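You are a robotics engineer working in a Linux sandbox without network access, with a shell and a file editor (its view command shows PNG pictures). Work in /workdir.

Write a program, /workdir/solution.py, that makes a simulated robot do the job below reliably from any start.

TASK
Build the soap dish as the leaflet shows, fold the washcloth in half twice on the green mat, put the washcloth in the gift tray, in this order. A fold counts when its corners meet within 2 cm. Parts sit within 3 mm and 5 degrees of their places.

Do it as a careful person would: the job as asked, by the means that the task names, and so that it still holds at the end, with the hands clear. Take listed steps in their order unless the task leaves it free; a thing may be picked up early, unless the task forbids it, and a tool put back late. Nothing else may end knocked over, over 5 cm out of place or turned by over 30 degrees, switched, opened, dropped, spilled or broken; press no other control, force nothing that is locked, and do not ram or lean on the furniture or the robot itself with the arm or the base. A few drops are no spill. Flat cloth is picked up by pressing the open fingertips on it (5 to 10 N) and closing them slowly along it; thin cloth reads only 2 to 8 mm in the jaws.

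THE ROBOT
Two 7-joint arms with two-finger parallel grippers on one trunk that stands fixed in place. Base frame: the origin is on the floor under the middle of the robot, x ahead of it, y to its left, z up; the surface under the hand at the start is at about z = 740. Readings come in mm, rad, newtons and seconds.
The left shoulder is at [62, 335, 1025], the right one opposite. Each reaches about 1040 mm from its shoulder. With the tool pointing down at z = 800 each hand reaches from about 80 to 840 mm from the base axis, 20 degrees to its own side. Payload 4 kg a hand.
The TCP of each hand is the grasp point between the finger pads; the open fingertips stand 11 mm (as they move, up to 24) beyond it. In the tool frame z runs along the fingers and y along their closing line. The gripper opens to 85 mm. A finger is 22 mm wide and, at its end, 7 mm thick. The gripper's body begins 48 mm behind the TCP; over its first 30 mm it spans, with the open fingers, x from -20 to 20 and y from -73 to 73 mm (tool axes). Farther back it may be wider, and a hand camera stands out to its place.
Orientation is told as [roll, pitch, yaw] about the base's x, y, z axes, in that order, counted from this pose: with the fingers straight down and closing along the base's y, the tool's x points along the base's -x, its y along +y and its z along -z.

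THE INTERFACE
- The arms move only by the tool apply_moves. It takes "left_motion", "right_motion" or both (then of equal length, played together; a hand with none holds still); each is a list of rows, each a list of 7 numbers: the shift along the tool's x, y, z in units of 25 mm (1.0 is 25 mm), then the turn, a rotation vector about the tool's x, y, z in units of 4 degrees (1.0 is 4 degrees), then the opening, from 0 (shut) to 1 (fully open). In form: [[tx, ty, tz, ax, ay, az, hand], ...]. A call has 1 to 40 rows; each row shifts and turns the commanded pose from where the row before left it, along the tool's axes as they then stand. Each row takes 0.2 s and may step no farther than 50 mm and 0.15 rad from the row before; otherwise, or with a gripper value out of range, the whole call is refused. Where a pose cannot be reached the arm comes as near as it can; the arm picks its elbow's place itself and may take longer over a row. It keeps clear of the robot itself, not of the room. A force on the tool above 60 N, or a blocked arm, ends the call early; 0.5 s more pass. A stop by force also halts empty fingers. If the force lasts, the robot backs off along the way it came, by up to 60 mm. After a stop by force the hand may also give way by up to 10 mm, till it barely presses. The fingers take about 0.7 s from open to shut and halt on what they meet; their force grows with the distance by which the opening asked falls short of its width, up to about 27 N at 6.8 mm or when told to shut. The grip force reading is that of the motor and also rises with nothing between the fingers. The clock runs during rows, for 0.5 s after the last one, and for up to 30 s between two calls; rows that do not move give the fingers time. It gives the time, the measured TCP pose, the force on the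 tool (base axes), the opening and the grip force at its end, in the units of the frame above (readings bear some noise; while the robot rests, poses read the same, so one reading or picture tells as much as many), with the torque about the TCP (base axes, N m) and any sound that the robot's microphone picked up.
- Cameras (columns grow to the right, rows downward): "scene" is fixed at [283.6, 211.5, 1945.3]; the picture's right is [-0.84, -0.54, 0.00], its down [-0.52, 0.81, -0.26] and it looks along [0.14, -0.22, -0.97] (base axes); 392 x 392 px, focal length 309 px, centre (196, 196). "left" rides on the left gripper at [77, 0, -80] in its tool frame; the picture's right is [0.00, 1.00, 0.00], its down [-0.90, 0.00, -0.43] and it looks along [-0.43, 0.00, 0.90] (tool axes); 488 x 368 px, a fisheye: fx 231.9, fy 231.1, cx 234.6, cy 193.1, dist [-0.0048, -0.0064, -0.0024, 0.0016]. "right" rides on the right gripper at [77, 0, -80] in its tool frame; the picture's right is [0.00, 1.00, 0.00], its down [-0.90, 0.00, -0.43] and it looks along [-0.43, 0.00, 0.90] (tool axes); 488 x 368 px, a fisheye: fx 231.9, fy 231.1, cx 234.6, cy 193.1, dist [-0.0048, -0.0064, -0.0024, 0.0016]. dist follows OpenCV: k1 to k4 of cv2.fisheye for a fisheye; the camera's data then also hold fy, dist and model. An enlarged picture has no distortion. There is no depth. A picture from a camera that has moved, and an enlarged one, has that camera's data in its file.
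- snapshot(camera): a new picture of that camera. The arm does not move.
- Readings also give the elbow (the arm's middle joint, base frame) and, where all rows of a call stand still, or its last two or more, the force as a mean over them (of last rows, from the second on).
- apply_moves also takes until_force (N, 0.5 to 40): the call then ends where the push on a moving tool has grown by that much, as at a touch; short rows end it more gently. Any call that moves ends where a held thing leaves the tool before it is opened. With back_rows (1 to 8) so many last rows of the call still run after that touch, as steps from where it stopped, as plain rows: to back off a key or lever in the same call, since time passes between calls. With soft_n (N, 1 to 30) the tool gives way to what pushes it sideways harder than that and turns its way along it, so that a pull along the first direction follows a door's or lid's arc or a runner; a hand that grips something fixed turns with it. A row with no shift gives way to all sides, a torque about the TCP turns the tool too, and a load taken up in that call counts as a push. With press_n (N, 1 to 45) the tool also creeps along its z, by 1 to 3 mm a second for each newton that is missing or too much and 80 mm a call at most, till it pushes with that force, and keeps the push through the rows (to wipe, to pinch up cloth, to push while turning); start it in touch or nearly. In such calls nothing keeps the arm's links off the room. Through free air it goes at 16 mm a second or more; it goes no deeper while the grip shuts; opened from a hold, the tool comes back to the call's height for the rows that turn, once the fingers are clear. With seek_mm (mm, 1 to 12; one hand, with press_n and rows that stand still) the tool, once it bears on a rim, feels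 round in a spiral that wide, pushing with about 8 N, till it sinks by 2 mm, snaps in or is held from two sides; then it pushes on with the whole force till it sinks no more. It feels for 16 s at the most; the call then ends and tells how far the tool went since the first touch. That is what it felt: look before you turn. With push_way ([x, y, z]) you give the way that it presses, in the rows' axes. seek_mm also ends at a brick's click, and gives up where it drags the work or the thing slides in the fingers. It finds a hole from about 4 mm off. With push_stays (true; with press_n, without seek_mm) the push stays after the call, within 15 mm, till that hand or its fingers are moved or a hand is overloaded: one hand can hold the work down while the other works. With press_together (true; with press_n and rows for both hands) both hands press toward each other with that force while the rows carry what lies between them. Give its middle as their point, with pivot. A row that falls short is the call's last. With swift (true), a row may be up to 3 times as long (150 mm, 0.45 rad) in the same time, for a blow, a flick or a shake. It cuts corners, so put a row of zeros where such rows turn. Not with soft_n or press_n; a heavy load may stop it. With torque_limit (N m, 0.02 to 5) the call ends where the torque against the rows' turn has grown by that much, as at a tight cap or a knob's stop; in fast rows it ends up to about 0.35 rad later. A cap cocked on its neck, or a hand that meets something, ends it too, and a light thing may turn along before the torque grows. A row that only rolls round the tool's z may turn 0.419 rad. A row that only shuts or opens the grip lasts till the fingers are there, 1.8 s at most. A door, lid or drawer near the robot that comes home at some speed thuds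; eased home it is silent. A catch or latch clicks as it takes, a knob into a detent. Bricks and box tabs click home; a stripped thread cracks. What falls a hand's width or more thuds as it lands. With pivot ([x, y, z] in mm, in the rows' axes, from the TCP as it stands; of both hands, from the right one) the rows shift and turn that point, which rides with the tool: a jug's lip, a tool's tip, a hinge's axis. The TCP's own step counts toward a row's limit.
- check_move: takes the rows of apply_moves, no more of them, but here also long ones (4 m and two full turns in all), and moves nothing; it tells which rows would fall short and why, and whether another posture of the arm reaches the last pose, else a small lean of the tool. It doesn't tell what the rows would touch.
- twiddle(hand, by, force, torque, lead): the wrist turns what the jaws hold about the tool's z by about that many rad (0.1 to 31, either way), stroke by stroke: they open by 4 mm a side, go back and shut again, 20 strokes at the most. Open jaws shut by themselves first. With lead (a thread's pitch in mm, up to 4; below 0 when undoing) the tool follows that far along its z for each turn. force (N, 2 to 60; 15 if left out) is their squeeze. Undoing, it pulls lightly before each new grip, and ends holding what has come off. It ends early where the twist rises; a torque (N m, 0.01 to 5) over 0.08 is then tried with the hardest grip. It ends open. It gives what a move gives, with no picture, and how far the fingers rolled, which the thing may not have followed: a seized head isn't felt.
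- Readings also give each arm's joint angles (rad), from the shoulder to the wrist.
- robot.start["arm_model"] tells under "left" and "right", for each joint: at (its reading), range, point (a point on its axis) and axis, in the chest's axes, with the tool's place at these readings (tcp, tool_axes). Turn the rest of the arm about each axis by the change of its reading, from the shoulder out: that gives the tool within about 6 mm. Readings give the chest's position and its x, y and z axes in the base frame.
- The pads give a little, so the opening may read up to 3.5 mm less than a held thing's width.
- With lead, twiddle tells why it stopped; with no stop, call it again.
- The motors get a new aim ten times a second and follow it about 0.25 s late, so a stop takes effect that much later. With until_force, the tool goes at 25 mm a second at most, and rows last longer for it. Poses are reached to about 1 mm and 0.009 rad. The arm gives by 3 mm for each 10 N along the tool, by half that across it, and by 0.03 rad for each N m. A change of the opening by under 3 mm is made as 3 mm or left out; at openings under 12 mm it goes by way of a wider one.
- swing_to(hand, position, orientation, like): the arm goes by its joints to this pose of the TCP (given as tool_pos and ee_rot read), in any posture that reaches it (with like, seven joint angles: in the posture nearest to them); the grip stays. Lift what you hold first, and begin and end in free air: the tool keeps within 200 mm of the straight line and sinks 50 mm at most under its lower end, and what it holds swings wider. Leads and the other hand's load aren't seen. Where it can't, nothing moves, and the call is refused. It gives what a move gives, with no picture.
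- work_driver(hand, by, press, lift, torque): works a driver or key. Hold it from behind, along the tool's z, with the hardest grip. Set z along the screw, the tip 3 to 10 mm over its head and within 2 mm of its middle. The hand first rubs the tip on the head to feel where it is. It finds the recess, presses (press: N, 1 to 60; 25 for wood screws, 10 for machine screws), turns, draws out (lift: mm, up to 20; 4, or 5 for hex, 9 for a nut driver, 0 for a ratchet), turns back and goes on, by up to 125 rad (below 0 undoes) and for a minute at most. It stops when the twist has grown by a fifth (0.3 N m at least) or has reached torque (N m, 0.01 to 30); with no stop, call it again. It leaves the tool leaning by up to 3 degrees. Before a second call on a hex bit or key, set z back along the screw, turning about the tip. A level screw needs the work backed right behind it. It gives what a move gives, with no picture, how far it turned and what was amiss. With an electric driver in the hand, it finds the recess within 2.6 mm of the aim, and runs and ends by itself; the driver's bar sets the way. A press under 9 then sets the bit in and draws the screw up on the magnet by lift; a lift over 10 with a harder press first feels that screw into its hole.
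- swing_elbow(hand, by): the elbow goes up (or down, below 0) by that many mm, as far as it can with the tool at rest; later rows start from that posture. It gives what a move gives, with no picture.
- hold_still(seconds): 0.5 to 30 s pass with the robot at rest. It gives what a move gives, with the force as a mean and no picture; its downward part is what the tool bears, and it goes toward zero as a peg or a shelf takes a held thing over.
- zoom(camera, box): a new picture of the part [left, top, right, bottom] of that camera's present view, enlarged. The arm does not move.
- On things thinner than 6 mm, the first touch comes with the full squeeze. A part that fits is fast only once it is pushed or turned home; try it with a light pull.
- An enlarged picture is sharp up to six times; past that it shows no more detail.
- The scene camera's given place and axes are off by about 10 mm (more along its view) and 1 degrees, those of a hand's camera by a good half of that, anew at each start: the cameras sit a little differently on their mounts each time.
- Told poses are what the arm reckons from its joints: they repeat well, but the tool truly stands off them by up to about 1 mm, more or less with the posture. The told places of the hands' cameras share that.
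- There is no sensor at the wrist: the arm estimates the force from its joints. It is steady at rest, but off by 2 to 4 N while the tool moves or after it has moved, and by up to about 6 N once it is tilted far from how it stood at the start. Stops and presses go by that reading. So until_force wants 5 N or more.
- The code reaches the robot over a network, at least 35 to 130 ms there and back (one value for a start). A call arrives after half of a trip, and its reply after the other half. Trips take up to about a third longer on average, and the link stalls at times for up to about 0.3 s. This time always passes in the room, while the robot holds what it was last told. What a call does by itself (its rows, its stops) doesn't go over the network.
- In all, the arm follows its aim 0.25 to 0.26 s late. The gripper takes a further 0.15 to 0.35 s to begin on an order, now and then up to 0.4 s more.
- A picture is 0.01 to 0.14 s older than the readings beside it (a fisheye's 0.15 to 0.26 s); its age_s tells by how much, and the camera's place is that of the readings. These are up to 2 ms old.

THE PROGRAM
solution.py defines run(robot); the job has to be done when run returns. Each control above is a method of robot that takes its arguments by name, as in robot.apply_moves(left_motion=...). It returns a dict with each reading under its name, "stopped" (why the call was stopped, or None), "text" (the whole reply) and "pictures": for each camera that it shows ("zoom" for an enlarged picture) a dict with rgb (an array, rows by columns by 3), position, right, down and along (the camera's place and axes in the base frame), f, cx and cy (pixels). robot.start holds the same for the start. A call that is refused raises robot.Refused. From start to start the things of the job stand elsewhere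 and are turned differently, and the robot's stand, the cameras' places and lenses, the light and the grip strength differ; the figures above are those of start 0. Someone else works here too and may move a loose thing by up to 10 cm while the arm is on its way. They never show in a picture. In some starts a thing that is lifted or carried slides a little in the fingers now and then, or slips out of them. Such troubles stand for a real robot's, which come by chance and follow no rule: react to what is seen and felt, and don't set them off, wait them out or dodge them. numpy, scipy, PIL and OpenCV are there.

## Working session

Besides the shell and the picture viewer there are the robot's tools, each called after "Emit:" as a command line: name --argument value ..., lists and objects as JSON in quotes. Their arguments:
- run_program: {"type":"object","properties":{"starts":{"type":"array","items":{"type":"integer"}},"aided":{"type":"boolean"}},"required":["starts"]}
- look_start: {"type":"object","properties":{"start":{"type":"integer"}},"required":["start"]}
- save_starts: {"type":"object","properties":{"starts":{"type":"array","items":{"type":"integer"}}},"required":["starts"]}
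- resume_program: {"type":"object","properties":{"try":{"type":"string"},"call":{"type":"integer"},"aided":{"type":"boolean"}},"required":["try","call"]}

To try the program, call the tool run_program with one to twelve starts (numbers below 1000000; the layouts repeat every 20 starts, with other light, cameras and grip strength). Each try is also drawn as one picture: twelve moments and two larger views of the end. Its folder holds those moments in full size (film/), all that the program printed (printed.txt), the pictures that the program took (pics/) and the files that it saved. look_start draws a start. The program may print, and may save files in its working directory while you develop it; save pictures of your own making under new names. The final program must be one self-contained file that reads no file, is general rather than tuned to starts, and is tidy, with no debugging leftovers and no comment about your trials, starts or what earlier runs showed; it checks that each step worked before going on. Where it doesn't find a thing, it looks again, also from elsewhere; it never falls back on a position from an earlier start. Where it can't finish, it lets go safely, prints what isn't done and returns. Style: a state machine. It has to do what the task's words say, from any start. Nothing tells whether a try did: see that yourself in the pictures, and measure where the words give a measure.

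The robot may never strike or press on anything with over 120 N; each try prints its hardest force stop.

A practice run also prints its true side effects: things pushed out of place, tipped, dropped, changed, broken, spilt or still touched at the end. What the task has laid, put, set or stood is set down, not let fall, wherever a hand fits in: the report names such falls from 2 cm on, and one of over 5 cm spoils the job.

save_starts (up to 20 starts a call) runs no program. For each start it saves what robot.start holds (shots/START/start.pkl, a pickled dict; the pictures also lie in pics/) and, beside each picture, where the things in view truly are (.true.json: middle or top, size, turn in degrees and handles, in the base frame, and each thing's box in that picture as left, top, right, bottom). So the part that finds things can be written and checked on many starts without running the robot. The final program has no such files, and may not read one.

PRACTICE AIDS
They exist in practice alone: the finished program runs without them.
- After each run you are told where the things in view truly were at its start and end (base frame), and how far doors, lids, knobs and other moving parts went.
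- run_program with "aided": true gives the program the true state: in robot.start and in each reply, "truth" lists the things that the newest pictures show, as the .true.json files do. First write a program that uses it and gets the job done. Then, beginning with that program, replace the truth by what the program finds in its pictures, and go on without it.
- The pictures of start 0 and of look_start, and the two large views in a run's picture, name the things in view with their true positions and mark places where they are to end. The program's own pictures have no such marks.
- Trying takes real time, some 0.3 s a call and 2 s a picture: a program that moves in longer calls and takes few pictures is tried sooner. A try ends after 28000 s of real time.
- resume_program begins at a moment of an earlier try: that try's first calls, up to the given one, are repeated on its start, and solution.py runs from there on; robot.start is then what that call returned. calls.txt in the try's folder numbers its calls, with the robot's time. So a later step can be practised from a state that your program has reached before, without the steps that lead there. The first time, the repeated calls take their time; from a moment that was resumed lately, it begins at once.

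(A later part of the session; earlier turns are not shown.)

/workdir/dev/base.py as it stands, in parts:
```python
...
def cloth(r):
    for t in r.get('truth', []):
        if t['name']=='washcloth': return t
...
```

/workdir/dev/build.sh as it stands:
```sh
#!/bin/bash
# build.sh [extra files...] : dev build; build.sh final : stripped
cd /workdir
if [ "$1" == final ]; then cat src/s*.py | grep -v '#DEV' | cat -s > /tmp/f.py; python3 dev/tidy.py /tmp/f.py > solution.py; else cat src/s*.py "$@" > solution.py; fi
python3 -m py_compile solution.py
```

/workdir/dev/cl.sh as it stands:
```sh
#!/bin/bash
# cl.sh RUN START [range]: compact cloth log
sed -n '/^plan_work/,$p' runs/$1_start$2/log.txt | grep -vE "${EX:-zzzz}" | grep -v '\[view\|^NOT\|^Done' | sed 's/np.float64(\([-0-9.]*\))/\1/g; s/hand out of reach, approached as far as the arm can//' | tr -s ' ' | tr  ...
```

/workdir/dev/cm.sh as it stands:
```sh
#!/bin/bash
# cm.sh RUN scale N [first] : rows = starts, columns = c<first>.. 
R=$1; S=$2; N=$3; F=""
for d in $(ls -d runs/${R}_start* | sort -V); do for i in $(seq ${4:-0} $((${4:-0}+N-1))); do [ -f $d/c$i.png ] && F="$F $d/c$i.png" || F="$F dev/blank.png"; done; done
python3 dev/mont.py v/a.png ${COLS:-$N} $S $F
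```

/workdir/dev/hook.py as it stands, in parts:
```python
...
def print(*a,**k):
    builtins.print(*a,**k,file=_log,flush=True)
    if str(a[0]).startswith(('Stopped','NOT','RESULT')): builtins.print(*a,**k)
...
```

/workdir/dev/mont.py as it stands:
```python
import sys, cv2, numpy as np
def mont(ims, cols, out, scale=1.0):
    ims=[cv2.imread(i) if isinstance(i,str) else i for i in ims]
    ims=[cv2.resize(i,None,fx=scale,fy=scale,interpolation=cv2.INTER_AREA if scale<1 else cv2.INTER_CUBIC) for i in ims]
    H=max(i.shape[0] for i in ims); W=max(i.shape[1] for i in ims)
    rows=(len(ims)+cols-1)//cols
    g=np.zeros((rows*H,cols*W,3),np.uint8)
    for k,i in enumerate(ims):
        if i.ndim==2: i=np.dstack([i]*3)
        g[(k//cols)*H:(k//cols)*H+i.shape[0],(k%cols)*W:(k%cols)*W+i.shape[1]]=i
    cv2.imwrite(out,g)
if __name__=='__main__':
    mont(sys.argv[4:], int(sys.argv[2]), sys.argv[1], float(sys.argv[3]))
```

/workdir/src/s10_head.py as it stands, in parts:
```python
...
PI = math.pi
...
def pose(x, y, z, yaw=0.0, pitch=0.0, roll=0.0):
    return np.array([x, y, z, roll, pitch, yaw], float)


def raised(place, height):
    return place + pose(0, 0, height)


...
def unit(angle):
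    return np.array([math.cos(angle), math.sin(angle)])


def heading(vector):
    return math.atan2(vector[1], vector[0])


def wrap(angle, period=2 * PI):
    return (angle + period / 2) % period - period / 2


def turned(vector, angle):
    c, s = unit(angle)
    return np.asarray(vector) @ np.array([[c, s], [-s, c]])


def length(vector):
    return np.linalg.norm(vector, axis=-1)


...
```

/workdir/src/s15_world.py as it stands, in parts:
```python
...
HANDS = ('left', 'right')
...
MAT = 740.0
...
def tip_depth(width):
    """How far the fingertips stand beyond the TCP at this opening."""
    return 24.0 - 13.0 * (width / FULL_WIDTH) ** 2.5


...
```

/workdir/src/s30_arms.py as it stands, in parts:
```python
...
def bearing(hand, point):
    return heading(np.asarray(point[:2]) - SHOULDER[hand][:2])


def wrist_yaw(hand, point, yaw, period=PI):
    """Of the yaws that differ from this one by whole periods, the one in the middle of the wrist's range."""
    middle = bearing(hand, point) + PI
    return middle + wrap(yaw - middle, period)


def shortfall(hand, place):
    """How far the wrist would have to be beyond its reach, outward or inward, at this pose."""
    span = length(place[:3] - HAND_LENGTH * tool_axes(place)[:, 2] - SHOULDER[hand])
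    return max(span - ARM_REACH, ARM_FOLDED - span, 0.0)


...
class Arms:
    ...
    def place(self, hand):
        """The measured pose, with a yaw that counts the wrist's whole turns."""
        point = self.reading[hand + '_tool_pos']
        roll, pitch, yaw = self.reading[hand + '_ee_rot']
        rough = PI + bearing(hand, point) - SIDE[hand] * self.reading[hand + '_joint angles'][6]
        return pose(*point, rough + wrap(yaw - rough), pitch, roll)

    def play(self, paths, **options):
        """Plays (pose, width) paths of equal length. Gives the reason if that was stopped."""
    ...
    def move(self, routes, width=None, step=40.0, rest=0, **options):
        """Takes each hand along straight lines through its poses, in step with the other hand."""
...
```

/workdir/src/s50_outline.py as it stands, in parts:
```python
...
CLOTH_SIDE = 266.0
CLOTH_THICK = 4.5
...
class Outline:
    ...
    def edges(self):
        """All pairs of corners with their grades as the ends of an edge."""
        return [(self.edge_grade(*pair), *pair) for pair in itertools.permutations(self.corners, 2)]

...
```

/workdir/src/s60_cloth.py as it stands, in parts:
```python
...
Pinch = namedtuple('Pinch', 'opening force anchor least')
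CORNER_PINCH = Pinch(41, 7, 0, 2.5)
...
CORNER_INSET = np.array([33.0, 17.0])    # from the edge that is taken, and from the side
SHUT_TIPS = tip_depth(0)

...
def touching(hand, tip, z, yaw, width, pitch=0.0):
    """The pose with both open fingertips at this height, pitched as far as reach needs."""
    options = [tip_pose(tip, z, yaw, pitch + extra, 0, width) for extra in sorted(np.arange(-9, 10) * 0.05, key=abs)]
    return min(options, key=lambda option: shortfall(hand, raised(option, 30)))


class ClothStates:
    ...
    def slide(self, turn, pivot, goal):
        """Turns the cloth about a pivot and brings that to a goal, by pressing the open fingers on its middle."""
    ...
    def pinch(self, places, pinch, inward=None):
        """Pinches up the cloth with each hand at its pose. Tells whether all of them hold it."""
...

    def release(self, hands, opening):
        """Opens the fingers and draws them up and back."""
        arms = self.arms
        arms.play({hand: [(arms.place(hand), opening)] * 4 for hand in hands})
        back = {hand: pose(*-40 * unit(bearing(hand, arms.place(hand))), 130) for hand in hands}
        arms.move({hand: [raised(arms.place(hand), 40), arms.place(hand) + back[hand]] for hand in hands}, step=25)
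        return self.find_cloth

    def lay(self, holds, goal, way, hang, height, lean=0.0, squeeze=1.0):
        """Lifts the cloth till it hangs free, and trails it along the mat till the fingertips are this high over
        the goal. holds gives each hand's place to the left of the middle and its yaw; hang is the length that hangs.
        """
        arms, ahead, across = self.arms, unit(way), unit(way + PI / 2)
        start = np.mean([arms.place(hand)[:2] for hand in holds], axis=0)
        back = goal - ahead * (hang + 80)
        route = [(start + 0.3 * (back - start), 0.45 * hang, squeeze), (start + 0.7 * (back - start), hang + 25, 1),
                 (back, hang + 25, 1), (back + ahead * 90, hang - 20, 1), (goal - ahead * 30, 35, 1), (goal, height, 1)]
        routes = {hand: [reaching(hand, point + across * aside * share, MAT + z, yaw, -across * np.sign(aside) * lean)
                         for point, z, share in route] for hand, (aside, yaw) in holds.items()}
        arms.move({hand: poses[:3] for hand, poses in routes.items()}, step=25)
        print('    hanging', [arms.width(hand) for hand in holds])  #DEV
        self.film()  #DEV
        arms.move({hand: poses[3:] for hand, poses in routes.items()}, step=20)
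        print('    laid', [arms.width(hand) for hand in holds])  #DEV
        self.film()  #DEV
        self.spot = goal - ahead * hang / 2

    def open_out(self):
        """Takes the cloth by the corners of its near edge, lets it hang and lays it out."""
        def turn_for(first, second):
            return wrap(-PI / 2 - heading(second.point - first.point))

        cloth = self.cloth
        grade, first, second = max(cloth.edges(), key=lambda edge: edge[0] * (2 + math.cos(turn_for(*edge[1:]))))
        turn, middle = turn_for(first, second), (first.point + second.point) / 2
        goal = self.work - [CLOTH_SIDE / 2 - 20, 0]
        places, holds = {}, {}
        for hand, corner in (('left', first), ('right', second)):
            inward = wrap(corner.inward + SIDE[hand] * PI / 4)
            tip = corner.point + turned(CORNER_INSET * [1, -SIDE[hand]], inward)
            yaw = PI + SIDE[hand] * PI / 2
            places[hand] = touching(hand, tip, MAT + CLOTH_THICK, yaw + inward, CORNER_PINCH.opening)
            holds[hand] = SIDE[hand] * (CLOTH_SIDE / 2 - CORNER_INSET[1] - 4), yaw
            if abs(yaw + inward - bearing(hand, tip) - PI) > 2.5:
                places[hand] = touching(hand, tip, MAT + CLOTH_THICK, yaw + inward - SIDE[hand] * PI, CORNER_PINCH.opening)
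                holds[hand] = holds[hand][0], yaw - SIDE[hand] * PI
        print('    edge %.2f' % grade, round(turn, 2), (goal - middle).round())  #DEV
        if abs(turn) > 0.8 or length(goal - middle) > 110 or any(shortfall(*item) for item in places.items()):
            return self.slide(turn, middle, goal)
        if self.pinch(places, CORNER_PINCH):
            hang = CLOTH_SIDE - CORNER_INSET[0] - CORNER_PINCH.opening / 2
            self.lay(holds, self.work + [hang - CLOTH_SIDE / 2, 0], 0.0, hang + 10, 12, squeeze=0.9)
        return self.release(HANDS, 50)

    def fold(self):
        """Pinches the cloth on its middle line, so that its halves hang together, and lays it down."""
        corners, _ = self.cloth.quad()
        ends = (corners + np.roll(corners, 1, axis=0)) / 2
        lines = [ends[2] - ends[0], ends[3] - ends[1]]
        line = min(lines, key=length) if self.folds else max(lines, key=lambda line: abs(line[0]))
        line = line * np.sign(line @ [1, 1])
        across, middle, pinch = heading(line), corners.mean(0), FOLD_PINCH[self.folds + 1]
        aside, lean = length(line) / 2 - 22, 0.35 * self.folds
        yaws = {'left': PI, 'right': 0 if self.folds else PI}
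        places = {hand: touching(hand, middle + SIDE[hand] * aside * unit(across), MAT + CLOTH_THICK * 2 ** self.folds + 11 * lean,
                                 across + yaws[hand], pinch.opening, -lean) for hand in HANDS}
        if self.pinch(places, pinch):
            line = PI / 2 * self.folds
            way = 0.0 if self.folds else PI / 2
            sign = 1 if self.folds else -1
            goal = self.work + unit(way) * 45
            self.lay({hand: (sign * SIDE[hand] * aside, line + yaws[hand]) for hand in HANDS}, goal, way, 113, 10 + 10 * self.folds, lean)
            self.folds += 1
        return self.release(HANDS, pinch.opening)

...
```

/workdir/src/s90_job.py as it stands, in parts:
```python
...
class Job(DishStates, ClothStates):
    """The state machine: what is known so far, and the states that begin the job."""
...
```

View /workdir/v/a.png

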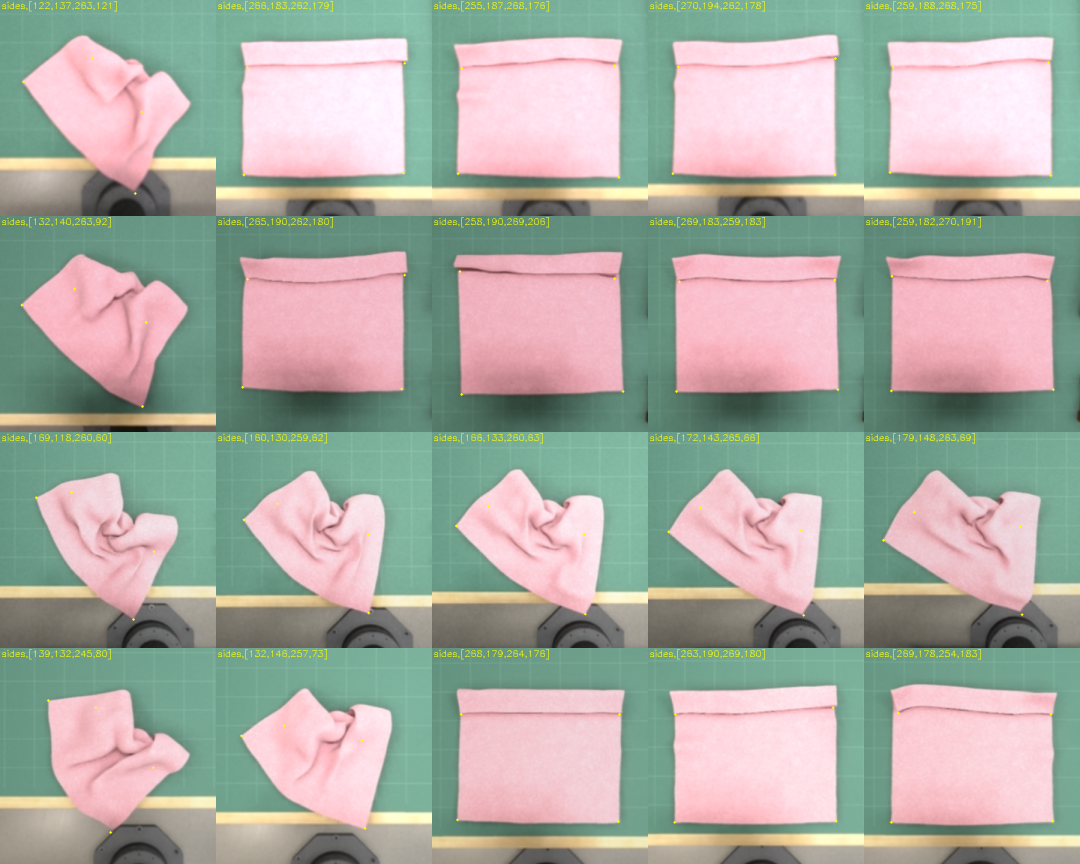

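```bash
cd /workdir; python3 - <<'E'
p='src/s60_cloth.py'; s=open(p).read()
a=s.index("    def release(self"); b=s.index("    def lay(self")
s=s[:a]+'''    def release(self, hands, opening, way=None):
        """Opens the fingers and draws them up and back. Given a way, they give room that way to what springs out."""
        arms = self.arms
        shift = pose(0, 0, 0) if way is None else pose(*opening / 2 * unit(way), 0)
        shares = np.r_[np.linspace(0.2, 1, 7), 1, 1]
        arms.play({hand: [(arms.place(hand) + share * shift, share * opening) for share in shares] for hand in hands})
        back = {hand: pose(*-40 * unit(bearing(hand, arms.place(hand))), 110) for hand in hands}
        arms.move({hand: [raised(arms.place(hand), 30), arms.place(hand) + back[hand]] for hand in hands}, step=30)
        return self.find_cloth

'''+s[b:]
s=s.replace("(goal - ahead * 30, 35, 1), (goal, height, 1)]","(goal - ahead * 30, max(height, 35), 1), (goal, height, 1)]")
a=s.index("    def open_out(self):"); b=s.index("    def fold(self):")
s=s[:a]+'''    def choose_edge(self):
        return max(self.cloth.edges(), key=lambda edge: edge[0] * (3 + abs(math.sin(heading(edge[2].point - edge[1].point)))))

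    def open_out(self):
        """Takes the cloth by the corners of its near or far edge, lets it hang and lays it out."""
        grade, first, second = self.choose_edge()
        facing, middle = heading(second.point - first.point) - PI / 2, (first.point + second.point) / 2
        way = 0.0 if math.cos(facing) > -0.3 else PI
        turn = wrap(way - facing)
        depth = ((middle - self.cloth.points) @ unit(facing)).max()
        goal = self.work + unit(way) * min(depth, CLOTH_SIDE) / 2
        places, holds = {}, {}
        for side, corner in ((-1, first), (1, second)):
            hand = 'left' if side * math.cos(way) > 0 else 'right'
            outward = corner.inward + side * 0.75 * PI
            tip = corner.point - turned(CORNER_INSET * [1, side], outward)
            yaw = wrist_yaw(hand, tip, outward + PI / 2 + wrap(way - outward) / 2) - wrap(way - outward) / 2
            places[hand] = touching(hand, tip, MAT + CLOTH_THICK, yaw, CORNER_PINCH.opening)
            holds[hand] = side * (CLOTH_SIDE / 2 - CORNER_INSET[1] - 4), yaw + wrap(way - outward)
        print('    edge %.2f' % grade, round(way), round(turn, 2), (goal - middle).round())  #DEV
        if abs(turn) > 0.8 or length(goal - middle) > 130 or any(shortfall(*item) for item in places.items()):
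            return self.slide(turn, middle, goal)
        if self.pinch(places, CORNER_PINCH):
            hang = CLOTH_SIDE - CORNER_INSET[0] - CORNER_PINCH.opening / 2
            self.lay(holds, self.work + unit(way) * (hang - CLOTH_SIDE / 2 - 15), way, hang + 10, FREE_FALL, squeeze=0.9)
        return self.release(HANDS, 70, way)

'''+s[b:]
s=s.replace("SHUT_TIPS = tip_depth(0)","FREE_FALL = 50.0")
open(p,'w').write(s)
E
cat > dev/c3.py <<'E'
TR=[(33,41,50),(25,36,50),(25,36,35),(18,36,35),(25,36,65),(18,36,50)]
class Test(Job):
    n=0
    def inspect_dish(self): return self.plan_work
    def find_cloth(self):
        if self.visits['find_cloth']>9: return None
        Job.find_cloth(self)
        return self.open_out if self.n<6 else None
    def choose_edge(self):
        global CORNER_PINCH,FREE_FALL
        t=TR[(self.n+int(abs(self.tray[0]))//7)%6]; CORNER_INSET[0]=t[0]; CORNER_PINCH=Pinch(t[1],7,0,2.5); FREE_FALL=t[2]; print('    VAR',t)
        if self.n==0: return Job.choose_edge(self)
        s=-1 if self.n%2 else 1
        return max(self.cloth.edges(),key=lambda e:(e[0]+0.1)*(1.05+s*math.sin(heading(e[2].point-e[1].point))))
    def lay(self,*a,**k):
        self.n+=1; Job.lay(self,*a,**k)
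def run(robot):
    j=Test(robot); j.run()
E
dev/build.sh dev/hook.py dev/c3.py
```

```text
(no output)
```

Emit:
run_program --starts '[0,1,3,10]' --aided true

```text
start 0: the program ran to its end; ended at 257 s after 136 calls; force stops 0; side effects: none; picture: runs/023_start0/film.png
truly, at the start (base frame, mm): soap dish frame middle [432.0, -258.0, 748.0], turned -102.0 degrees; wooden slat middle [583.0, -214.0, 754.0], turned -177.0 degrees; wooden slat middle [585.0, -252.0, 754.0], turned -177.0 degrees; wooden slat middle [587.0, -290.0, 754.0], turned -177.0 degrees; wooden slat middle [589.0, -328.0, 754.0], turned -177.0 degrees; wooden slat middle [591.0, -366.0, 754.0], turned -177.0 degrees; wooden slat middle [592.0, -404.0, 754.0], turned -177.0 degrees; violet soap bar middle [681.0, -305.0, 757.0], turned -87.0 degrees; washcloth middle [547.0, 248.0, 758.0], its own corners [[599.0, 202.0, 743.0], [500.0, 245.0, 743.0], [451.0, 346.0, 752.0], [683.0, 275.0, 745.0]], 44% lying open; green mat top [734.0, -80.0, 740.0], turned 90.0 degrees; gift tray top [634.0, -307.0, 745.0], turned -87.0 degrees; gift tray middle [634.0, -307.0, 752.0], turned -87.0 degrees; wing nut middle [661.0, -650.0, 758.0], turned -180.0 degrees
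truly, at the end (base frame, mm): soap dish frame middle [432.0, -258.0, 748.0], turned -102.0 degrees; wooden slat middle [583.0, -214.0, 754.0], turned -177.0 degrees; wooden slat middle [585.0, -252.0, 754.0], turned -177.0 degrees; wooden slat middle [587.0, -290.0, 754.0], turned -177.0 degrees; wooden slat middle [589.0, -328.0, 754.0], turned -177.0 degrees; wooden slat middle [591.0, -366.0, 754.0], turned -177.0 degrees; wooden slat middle [592.0, -404.0, 754.0], turned -177.0 degrees; violet soap bar middle [681.0, -305.0, 757.0], turned -87.0 degrees; washcloth middle [526.0, 31.0, 743.0], its own corners [[391.0, -104.0, 743.0], [391.0, 159.0, 743.0], [657.0, 164.0, 743.0], [655.0, -103.0, 744.0]], 100% lying open; green mat top [734.0, -80.0, 740.0], turned 90.0 degrees; gift tray top [634.0, -307.0, 745.0], turned -87.0 degrees; gift tray middle [634.0, -307.0, 752.0], turned -87.0 degrees
NOT done: build the soap dish
NOT done: fold the washcloth twice
NOT done: put the washcloth in the tray

start 1: the program ran to its end; ended at 281 s after 136 calls; force stops 0; side effects: none; picture: runs/023_start1/film.png
truly, at the start (base frame, mm): soap dish frame middle [333.0, -227.0, 748.0], turned -94.0 degrees; wooden slat middle [530.0, -197.0, 754.0], turned 168.0 degrees; wooden slat middle [522.0, -235.0, 754.0], turned 168.0 degrees; wooden slat middle [515.0, -272.0, 754.0], turned 168.0 degrees; wooden slat middle [507.0, -309.0, 754.0], turned 168.0 degrees; wooden slat middle [500.0, -346.0, 754.0], turned 168.0 degrees; wooden slat middle [492.0, -384.0, 754.0], turned 168.0 degrees; violet soap bar middle [602.0, -309.0, 757.0], turned -102.0 degrees; washcloth middle [467.0, 223.0, 758.0], its own corners [[523.0, 183.0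, 743.0], [420.0, 212.0, 743.0], [359.0, 307.0, 748.0], [596.0, 271.0, 744.0]], 44% lying open; green mat top [634.0, -80.0, 740.0], turned 90.0 degrees; gift tray top [556.0, -300.0, 745.0], turned -102.0 degrees; gift tray middle [556.0, -300.0, 752.0], turned -102.0 degrees; leaflet middle [845.0, -6.0, 873.0], turned -86.0 degrees; wing nut middle [561.0, -650.0, 758.0], turned -180.0 degrees; short wall middle [709.0, -650.0, 773.0], turned -180.0 degrees
truly, at the end (base frame, mm): soap dish frame middle [333.0, -227.0, 748.0], turned -94.0 degrees; wooden slat middle [530.0, -197.0, 754.0], turned 168.0 degrees; wooden slat middle [522.0, -235.0, 754.0], turned 168.0 degrees; wooden slat middle [515.0, -272.0, 754.0], turned 168.0 degrees; wooden slat middle [507.0, -309.0, 754.0], turned 168.0 degrees; wooden slat middle [500.0, -346.0, 754.0], turned 168.0 degrees; wooden slat middle [492.0, -384.0, 754.0], turned 168.0 degrees; violet soap bar middle [602.0, -309.0, 757.0], turned -102.0 degrees; washcloth middle [493.0, 36.0, 745.0], its own corners [[404.0, -95.0, 743.0], [355.0, 165.0, 743.0], [623.0, 172.0, 743.0], [624.0, -97.0, 743.0]], 98% lying open; green mat top [634.0, -80.0, 740.0], turned 90.0 degrees; gift tray top [556.0, -300.0, 745.0], turned -102.0 degrees; gift tray middle [556.0, -300.0, 752.0], turned -102.0 degrees; wing nut middle [561.0, -650.0, 758.0], turned -180.0 degrees; leaflet middle [845.0, -6.0, 873.0], turned -86.0 degrees
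NOT done: build the soap dish
NOT done: fold the washcloth twice
NOT done: put the washcloth in the tray

start 3: the program ran to its end; ended at 278 s after 136 calls; force stops 0; side effects: none; picture: runs/023_start3/film.png
truly, at the start (base frame, mm): soap dish frame middle [434.0, -207.0, 748.0], turned -100.0 degrees; wooden slat middle [574.0, -157.0, 754.0], turned 178.0 degrees; wooden slat middle [573.0, -195.0, 754.0], turned 178.0 degrees; wooden slat middle [572.0, -233.0, 754.0], turned 178.0 degrees; wooden slat middle [571.0, -271.0, 754.0], turned 178.0 degrees; wooden slat middle [570.0, -309.0, 754.0], turned 178.0 degrees; wooden slat middle [569.0, -347.0, 754.0], turned 178.0 degrees; violet soap bar middle [664.0, -255.0, 757.0], turned -92.0 degrees; washcloth middle [597.0, 313.0, 760.0], its own corners [[641.0, 257.0, 743.0], [552.0, 315.0, 743.0], [521.0, 425.0, 749.0], [722.0, 326.0, 745.0]], 41% lying open; green mat top [734.0, -30.0, 740.0], turned 90.0 degrees; gift tray top [617.0, -253.0, 745.0], turned -92.0 degrees; gift tray middle [617.0, -253.0, 752.0], turned -92.0 degrees; leaflet middle [903.0, 24.0, 873.0], turned -82.0 degrees
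truly, at the end (base frame, mm): soap dish frame middle [434.0, -207.0, 748.0], turned -100.0 degrees; wooden slat middle [574.0, -157.0, 754.0], turned 178.0 degrees; wooden slat middle [573.0, -195.0, 754.0], turned 178.0 degrees; wooden slat middle [572.0, -233.0, 754.0], turned 178.0 degrees; wooden slat middle [571.0, -271.0, 754.0], turned 178.0 degrees; wooden slat middle [570.0, -309.0, 754.0], turned 178.0 degrees; wooden slat middle [569.0, -347.0, 754.0], turned 178.0 degrees; violet soap bar middle [664.0, -255.0, 757.0], turned -92.0 degrees; washcloth middle [532.0, 64.0, 743.0], its own corners [[399.0, -69.0, 743.0], [398.0, 196.0, 743.0], [662.0, 200.0, 743.0], [666.0, -68.0, 743.0]], 100% lying open; green mat top [734.0, -30.0, 740.0], turned 90.0 degrees; gift tray top [617.0, -253.0, 745.0], turned -92.0 degrees; gift tray middle [617.0, -253.0, 752.0], turned -92.0 degrees
NOT done: build the soap dish
NOT done: fold the washcloth twice
NOT done: put the washcloth in the tray

start 10: the program ran to its end; ended at 256 s after 136 calls; force stops 0; side effects: none; picture: runs/023_start10/film.png
truly, at the start (base frame, mm): soap dish frame middle [537.0, -375.0, 748.0], turned -96.0 degrees; wooden slat middle [673.0, -272.0, 754.0], turned -175.0 degrees; wooden slat middle [676.0, -309.0, 754.0], turned -175.0 degrees; wooden slat middle [680.0, -347.0, 754.0], turned -175.0 degrees; wooden slat middle [683.0, -385.0, 754.0], turned -175.0 degrees; wooden slat middle [686.0, -423.0, 754.0], turned -175.0 degrees; wooden slat middle [689.0, -461.0, 754.0], turned -175.0 degrees; violet soap bar middle [774.0, -358.0, 757.0], turned -85.0 degrees; washcloth middle [702.0, 209.0, 760.0], its own corners [[723.0, 136.0,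 743.0], [650.0, 234.0, 743.0], [668.0, 335.0, 743.0], [809.0, 149.0, 744.0]], 40% lying open; green mat top [834.0, -130.0, 740.0], turned 90.0 degrees; gift tray top [727.0, -362.0, 745.0], turned -85.0 degrees; gift tray middle [727.0, -362.0, 752.0], turned -85.0 degrees
truly, at the end (base frame, mm): soap dish frame middle [537.0, -375.0, 748.0], turned -96.0 degrees; wooden slat middle [673.0, -272.0, 754.0], turned -175.0 degrees; wooden slat middle [676.0, -309.0, 754.0], turned -175.0 degrees; wooden slat middle [680.0, -347.0, 754.0], turned -175.0 degrees; wooden slat middle [683.0, -385.0, 754.0], turned -175.0 degrees; wooden slat middle [686.0, -423.0, 754.0], turned -175.0 degrees; wooden slat middle [689.0, -461.0, 754.0], turned -175.0 degrees; violet soap bar middle [774.0, -358.0, 757.0], turned -85.0 degrees; washcloth middle [629.0, 33.0, 745.0], its own corners [[539.0, -99.0, 744.0], [492.0, 162.0, 743.0], [760.0, 167.0, 743.0], [758.0, -102.0, 743.0]], 95% lying open; green mat top [834.0, -130.0, 740.0], turned 90.0 degrees; gift tray top [727.0, -362.0, 745.0], turned -85.0 degrees
NOT done: build the soap dish
NOT done: fold the washcloth twice
NOT done: put the washcloth in the tray
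```

```bash
cd /workdir; for s in 0 1 3 10; do EX='hover|agrees|touch|cloth 0|pinch|open_out|hanging' dev/cl.sh 023 $s 3,10; done;  dev/cm.sh 023 0.5 8 1
```

```text
F 49.6| TRUE open 0.55 sides [134 135 264 119]| VAR (33 41 50)| edge 1.00 0 -0.12 [ -8. -38.]| lifted [4.3 4.3]| laid [4.3 4.3]
F 85.1| TRUE open 1.0 sides [266 265 262 261]| VAR (25 36 50)| edge 0.84 3 -0.02 [-5. 12.]| lifted [3.6 6.9]| laid [3.3 3.6]
F 119.3| TRUE open 1.0 sides [263 267 268 259]| VAR (25 36 35)| edge 0.87 0 -0.0 [ 5. -5.]| lifted [7.9 7.6]| laid [3.6 7.6]
F 151.6| TRUE open 1.0 sides [268 261 259 264]| VAR (18 36 35)| edge 0.80 3 0.01 [7. 5.]| lifted [4.3 4.3]| laid [4.0 4.3]
F 187.1| TRUE open 1.0 sides [261 263 266 267]| VAR (25 36 65)| edge 0.80 0 -0.05 [ -4. -12.]| lifted [4.0 7.6]| laid [4.0 7.6]
F 219.7| TRUE open 1.0 sides [268 264 264 261]| VAR (18 36 50)| edge 0.95 3 -0.03 [-8. 9.]| lifted [4.3 4.3]| laid [4.3 4.3]
F 253.0| TRUE open 1.0 sides [263 266 267 264]|
F 51.2| TRUE open 0.56 sides [122 143 260 112]| VAR (25 36 50)| edge 0.93 0 -0.32 [ 14. -40.]| lifted [4.4 4.4]| laid [4.4 4.4]
F 88.3| TRUE open 1.0 sides [265 256 261 266]| VAR (25 36 35)| edge 0.62 3 -0.01 [-6. 10.]| lifted [4.4 3.9]| laid [3.9 3.9]
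F 126.3| TRUE open 1.0 sides [261 267 267 259]| VAR (18 36 35)| edge 0.85 0 -0.02 [ -6. -11.]| lifted [4.4 4.4]| laid [4.4 4.4]
F 159.0| TRUE open 1.0 sides [267 266 263 266]| VAR (25 36 65)| edge 0.84 3 -0.0 [8. 4.]| lifted [3.9 3.9]| laid [3.6 3.9]
F 196.7| TRUE open 1.0 sides [262 269 268 264]| VAR (18 36 50)| edge 0.80 0 -0.04 [ 2. -14.]| lifted [4.4 4.4]| laid [4.4 4.4]
F 240.2| TRUE open 1.0 sides [267 266 263 268]| VAR (33 41 50)| edge 0.74 3 0.0 [5. 0.]| lifted [4.4 4.4]| laid [4.4 4.4]
F 277.3| TRUE open 0.98 sides [265 268 269 220]|
F 52.8| TRUE open 0.55 sides [117 153 263 114]| VAR (25 36 65)| edge 0.94 0 0.05 [-13. -23.]| lifted [5.5 8.5]| laid [5.5 8.5]
F 93.4| TRUE open 1.0 sides [263 257 260 263]| VAR (18 36 50)| edge 0.70 3 -0.03 [-16. 15.]| lifted [4.4 4.4]| laid [4.4 4.4]
F 127.2| TRUE open 1.0 sides [263 266 266 265]| VAR (33 41 50)| edge 0.95 0 -0.03 [-2. -7.]| lifted [4.4 4.4]| laid [4.4 4.4]
F 162.2| TRUE open 0.96 sides [266 225 266 267]| VAR (25 36 50)| edge 0.70 3 0.0 [-1. -0.]| lifted [3.3 4.1]| laid [3.3 4.1]
F 196.2| TRUE open 0.99 sides [259 268 269 257]| VAR (25 36 35)| edge 0.92 0 0.02 [-3. -3.]| lifted [4.4 8.5]| laid [4.4 8.5]
F 237.6| TRUE open 1.0 sides [267 259 260 265]| VAR (18 36 35)| edge 0.67 3 -0.02 [3. 8.]| lifted [4.4 4.4]| laid [4.4 4.4]
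F 273.7| TRUE open 1.0 sides [265 264 268 267]|
F 50.1| TRUE open 0.44 sides [143 116 239 82]| VAR (25 36 50)| edge 0.75 0 -0.02 [-5. 1.]| lifted [5.2 3.8]| laid [5.2 3.8]
F 86.8| TRUE open 1.0 sides [267 257 258 266]| VAR (25 36 35)| edge 0.93 3 0.0 [-9. 8.]| lifted [8.0 8.4]| laid [3.1 4.5]
F 124.8| TRUE open 1.0 sides [258 265 268 253]| VAR (18 36 35)| edge 0.82 0 0.01 [-3. -4.]| lifted [3.8 3.8]| laid [3.8 3.8]
F 157.4| TRUE open 1.0 sides [265 266 265 265]| VAR (25 36 65)| edge 0.82 3 0.0 [7. 6.]| lifted [3.8 6.6]| laid [3.5 3.1]
F 187.6| TRUE open 0.99 sides [259 266 269 255]| VAR (18 36 50)| edge 0.98 0 -0.02 [12. -9.]| lifted [4.5 4.5]| laid [4.5 4.5]
F 220.2| TRUE open 1.0 sides [265 266 266 266]| VAR (33 41 50)| edge 0.87 3 0.02 [3. 3.]| lifted [4.5 3.8]| laid [4.5 3.8]
F 252.1| TRUE open 0.95 sides [265 268 269 219]|
```

View /workdir/v/a.png

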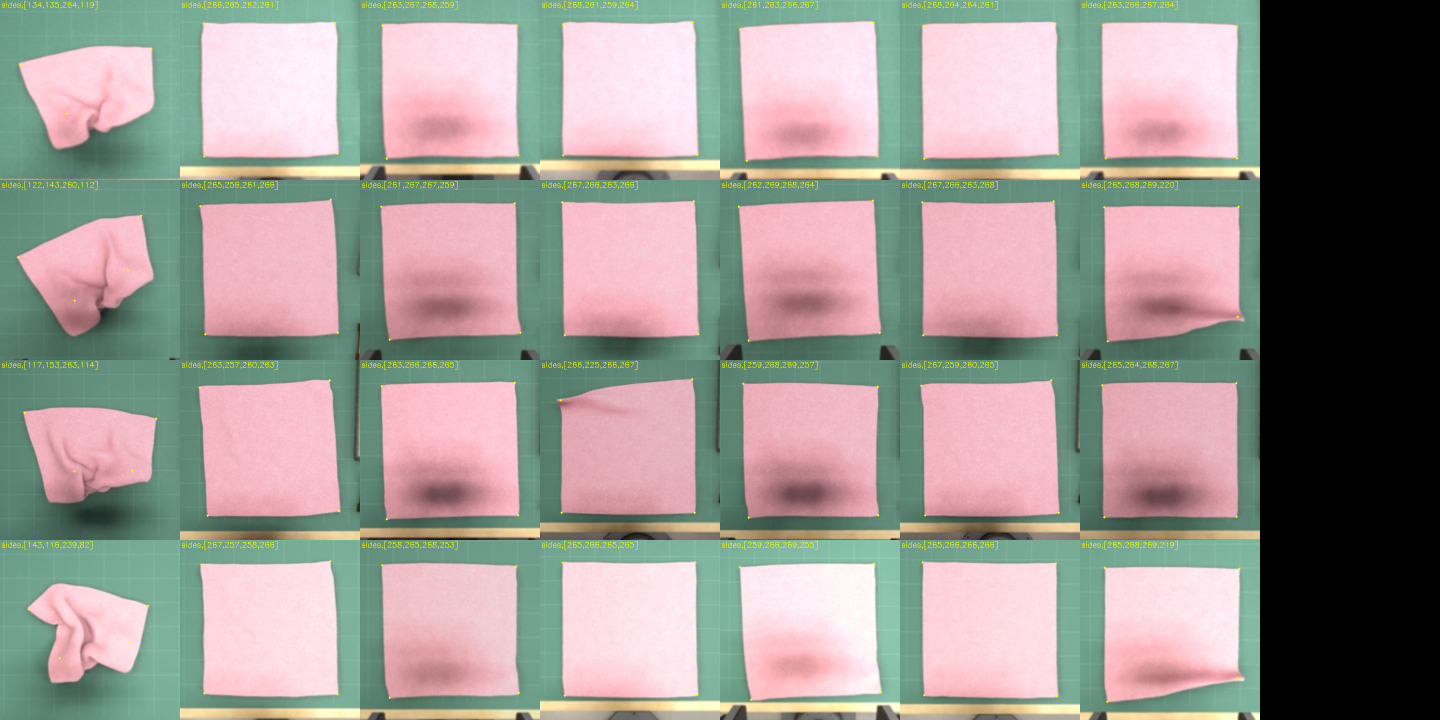

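```bash
cd /workdir; ls; ls dev src runs | head -120; wc -l src/*
```

```text
__pycache__
dev
pics
runs
shots
solution.py
src
start0
v
dev:
base.py
blank.png
build.sh
c1.py
c2.py
c3.py
cl.sh
cm.sh
colstat.py
e1.py
e2.py
e3.py
e4.py
e5.py
fitframe.py
fitframe2.py
fitframe3.py
grid1.py
hook.py
lg.sh
m.sh
mont.py
off.py
pk.py
pk.sh
t1.py
t2.py
t3.py
t4.py

runs:
002_start0
003_start0
004_start0
005_start0
006_start0
006_start10
006_start11
006_start4
007_start0
007_start10
007_start11
007_start4
008_start0
009_start0
009_start1
009_start2
009_start3
009_start4
009_start5
009_start6
009_start7
010_start0
010_start1
010_start2
010_start3
010_start4
010_start5
010_start6
010_start7
011_start0
011_start1
011_start10
011_start2
011_start3
011_start4
012_start0
012_start1
012_start10
012_start4
013_start0
013_start10
013_start2
013_start4
014_start0
014_start1
014_start10
014_start2
014_start3
014_start4
014_start5
014_start6
014_start7
014_start8
015_start2
015_start5
015_start8
015_start9
016_start2
016_start5
016_start7
016_start8
016_start9
017_start2
017_start5
017_start7
017_start9
018_start0
018_start1
018_start10
018_start4
019_start0
019_start1
019_start10
019_start2
019_start4
020_start0
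021_start0
021_start1
021_start10
021_start4
022_start0
022_start1
022_start10
022_start4
023_start0
023_start1
023_start10
023_start3
   72 src/s10_head.py
   26 src/s15_world.py
  129 src/s20_vision.py
   89 src/s25_plan.py
  179 src/s27_shapes.py
  118 src/s30_arms.py
  363 src/s40_dish.py
   94 src/s50_outline.py
  204 src/s60_cloth.py
   66 src/s90_job.py
 1340 total
```

```bash
cd /workdir; cat src/s10_head.py src/s15_world.py src/s20_vision.py
```

```text
"""Builds the soap dish, folds the washcloth in half twice and lays it in the gift tray.

Lengths are mm and angles rad, in the robot's base frame.
A pose is [x, y, z, roll, pitch, yaw].
"""
import copy
import itertools
import math
from collections import namedtuple

import cv2
import numpy as np
from scipy import ndimage
from scipy.optimize import least_squares
from scipy.spatial.transform import Rotation

PI = math.pi


# ---------------------------------------------------------------- geometry

def pose(x, y, z, yaw=0.0, pitch=0.0, roll=0.0):
    return np.array([x, y, z, roll, pitch, yaw], float)


def raised(place, height):
    return place + pose(0, 0, height)


def axes_of(place):
    """The axes of a thing at this pose, as columns."""
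    return Rotation.from_euler('xyz', place[3:]).as_matrix()


def tool_axes(place):
    """The axes of a tool at this pose, as columns."""
    return axes_of(place) * [-1, 1, -1]


def unit(angle):
    return np.array([math.cos(angle), math.sin(angle)])


def heading(vector):
    return math.atan2(vector[1], vector[0])


def wrap(angle, period=2 * PI):
    return (angle + period / 2) % period - period / 2


def turned(vector, angle):
    c, s = unit(angle)
    return np.asarray(vector) @ np.array([[c, s], [-s, c]])


def length(vector):
    return np.linalg.norm(vector, axis=-1)


def placed(points, place):
    """Points given in a thing's own axes, in the base frame."""
    return points @ axes_of(place).T + place[:3]


def follow(place, start, end):
    """Where a pose goes that is fixed to a thing which moves from start to end."""
    turn = axes_of(end) @ axes_of(start).T
    roll, pitch, yaw = Rotation.from_matrix(turn @ axes_of(place)).as_euler('xyz')
    rough = place[5] + end[5] - start[5]
    return pose(*(end[:3] + turn @ (place[:3] - start[:3])), rough + wrap(yaw - rough), pitch, roll)


# ---------------------------------------------------------------- the robot and the table

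HANDS = ('left', 'right')
SIDE = {'left': 1, 'right': -1}
SHOULDER = {hand: np.array([62.0, 335.0 * SIDE[hand], 1025.0]) for hand in HANDS}
ARM_FOLDED = 250.0              # shoulder to wrist, at the least
ARM_REACH = 712.0               # ... and at the most
HAND_LENGTH = 310.0             # wrist to TCP
FULL_WIDTH = 85.0
CAMERA = np.array([77.0, 0.0, -80.0])
CAMERA_AXES = np.array([[0.0, 1.0, 0.0], [-0.902, 0.0, -0.431], [-0.431, 0.0, 0.902]]).T

MAT = 740.0
MAT_TINT = (-0.36, -0.13)
MAT_GRID = np.array([48.67, 50.53])


def tip_depth(width):
    """How far the fingertips stand beyond the TCP at this opening."""
    return 24.0 - 13.0 * (width / FULL_WIDTH) ** 2.5


class Trouble(Exception):
    """The job can't go on."""


# ---------------------------------------------------------------- pictures

def tints(rgb):
    """Redness and blueness against green; neither changes in shade."""
    logs = np.log(np.asarray(rgb, np.float32) + 3)
    return logs[..., 0] - logs[..., 1], logs[..., 2] - logs[..., 1]


def is_green(rgb):
    red, blue = tints(rgb)
    return (red < -0.15) & (blue < 0.1)


def is_brown(rgb):
    """The frame's colour, also where it is so bright that its red is clipped."""
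    red, blue = tints(rgb)
    return (red > np.where(rgb[..., 0] > 200, 0.2, 0.26)) & (blue < -0.15)


def is_tan(rgb):
    red, blue = tints(rgb)
    return (red > -0.02) & (red < 0.28) & (red - blue > 0.26) & (blue < -0.15) & (rgb[..., 1] > 30)


def is_violet(rgb):
    red, blue = tints(rgb)
    return (red > 0.08) & (blue > 0.2)


def is_pink(rgb):
    red, blue = tints(rgb)
    return (red > 0.12) & (blue > -0.13) & (blue < 0.7 * red) & (rgb[..., 0] > 40)


def is_glaring(rgb):
    """The cloth's colour where it is so bright that its red is clipped."""
    red, blue = tints(rgb)
    return (rgb[..., 1] > 175) & (red > -0.08) & (blue > -0.08)


def is_white(rgb):
    red, blue = tints(rgb)
    return (red > -0.12) & (red < 0.13) & (abs(blue + 0.04) < 0.14) & (rgb[..., 1] > 60)


def is_pale(rgb):
    """A slat's colour, also where it glares."""
    red, blue = tints(rgb)
    return is_tan(rgb) & ~is_brown(rgb) | (rgb[..., 1] > 190) & (red > -0.12) & (red < 0.2) & (blue < 0.1)


def is_part(rgb):
    return is_pale(rgb) | is_violet(rgb)


def is_goods(rgb):
    return is_tan(rgb) | is_violet(rgb) | is_pink(rgb)


def is_nothing(rgb):
    return np.zeros(rgb.shape[:-1], bool)


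def rays_meet(boxes, eye, points):
    """Which rays from the eye through the points meet any of the boxes."""
    rays = (points - eye)[:, None, :]
    rays = np.where(abs(rays) < 1e-9, 1e-9, rays)
    first, second = (boxes[:, 0] - eye) / rays, (boxes[:, 1] - eye) / rays
    enter, leave = np.minimum(first, second).max(2), np.maximum(first, second).min(2)
    return ((enter < leave) & (leave > 0)).any(1)


class View:
    """An enlarged picture with its camera and the gripper before it.

    mount is the camera's true shift and turn from its told place; gains undo its colour cast.
    """

    def __init__(self, picture, mount, gains, tool, width):
        self.tool, self.width = tool, width
        self.rgb = cv2.GaussianBlur(picture['rgb'].astype(np.float32), (0, 0), 0.6) * gains
        self.focal = picture['f']
        self.centre = np.array([picture['cx'], picture['cy']]) - 0.5
        self.told_eye = np.array(picture['position'], float)
        self.told_axes = np.column_stack([picture['right'], picture['down'], picture['along']])
        self.remount(mount)

    def remount(self, mount):
        self.eye = self.told_eye + self.told_axes @ mount[:3]
        self.axes = self.told_axes @ Rotation.from_rotvec(mount[3:]).as_matrix()

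    def project(self, points):
        local = (points - self.eye) @ self.axes
        return self.centre + self.focal * local[..., :2] / np.maximum(local[..., 2:], 1.0)

    def shows(self, points):
        """Which points lie within the picture."""
        pixels = self.project(points)
        return ((pixels > 4) & (pixels < np.array(self.rgb.shape[1::-1]) - 5)).all(-1)

    def on_level(self, pixels, z):
        """Where the rays through these pixels meet the level z."""
        rays = np.column_stack([(pixels - self.centre) / self.focal, np.ones(len(pixels))]) @ self.axes.T
        return self.eye + rays * (z - self.eye[2]) / rays[:, 2:]

    def behind_fingers(self, points):
        """Which points the camera's own gripper hides."""
        axes, inner, tip = tool_axes(self.tool), self.width / 2 - 0.3, tip_depth(self.width) + 2
        boxes = [[[-12.5, side * inner, -100], [12.5, side * (inner + 14), tip]] for side in (-1, 1)]
        boxes += [[[-20, side * (inner + 2), -100], [20, side * 80, tip - 35]] for side in (-1, 1)]
        boxes.append([[-40, -40, -150], [22, 40, -46]])
        return rays_meet(np.sort(boxes, axis=1), (self.eye - self.tool[:3]) @ axes, (points - self.tool[:3]) @ axes)

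    def without(self, parts):
        """This view with the parts blanked out."""
        hidden = np.zeros(self.rgb.shape[:2], np.uint8)
        for shape, place in parts:
            corners = placed(shape.points + 1.5 * np.sign(shape.points), place)
            cv2.fillConvexPoly(hidden, cv2.convexHull(self.project(corners).round().astype(np.int32)), 1)
        view = copy.copy(self)
        view.rgb = np.where(hidden[..., None], np.float32('nan'), self.rgb)
        return view

    def colours(self, pixels):
        """The colours at these pixels; black outside the picture."""
        grid = pixels.astype(np.float32)
        return cv2.remap(self.rgb, grid[..., 0], grid[..., 1], cv2.INTER_LINEAR)
```

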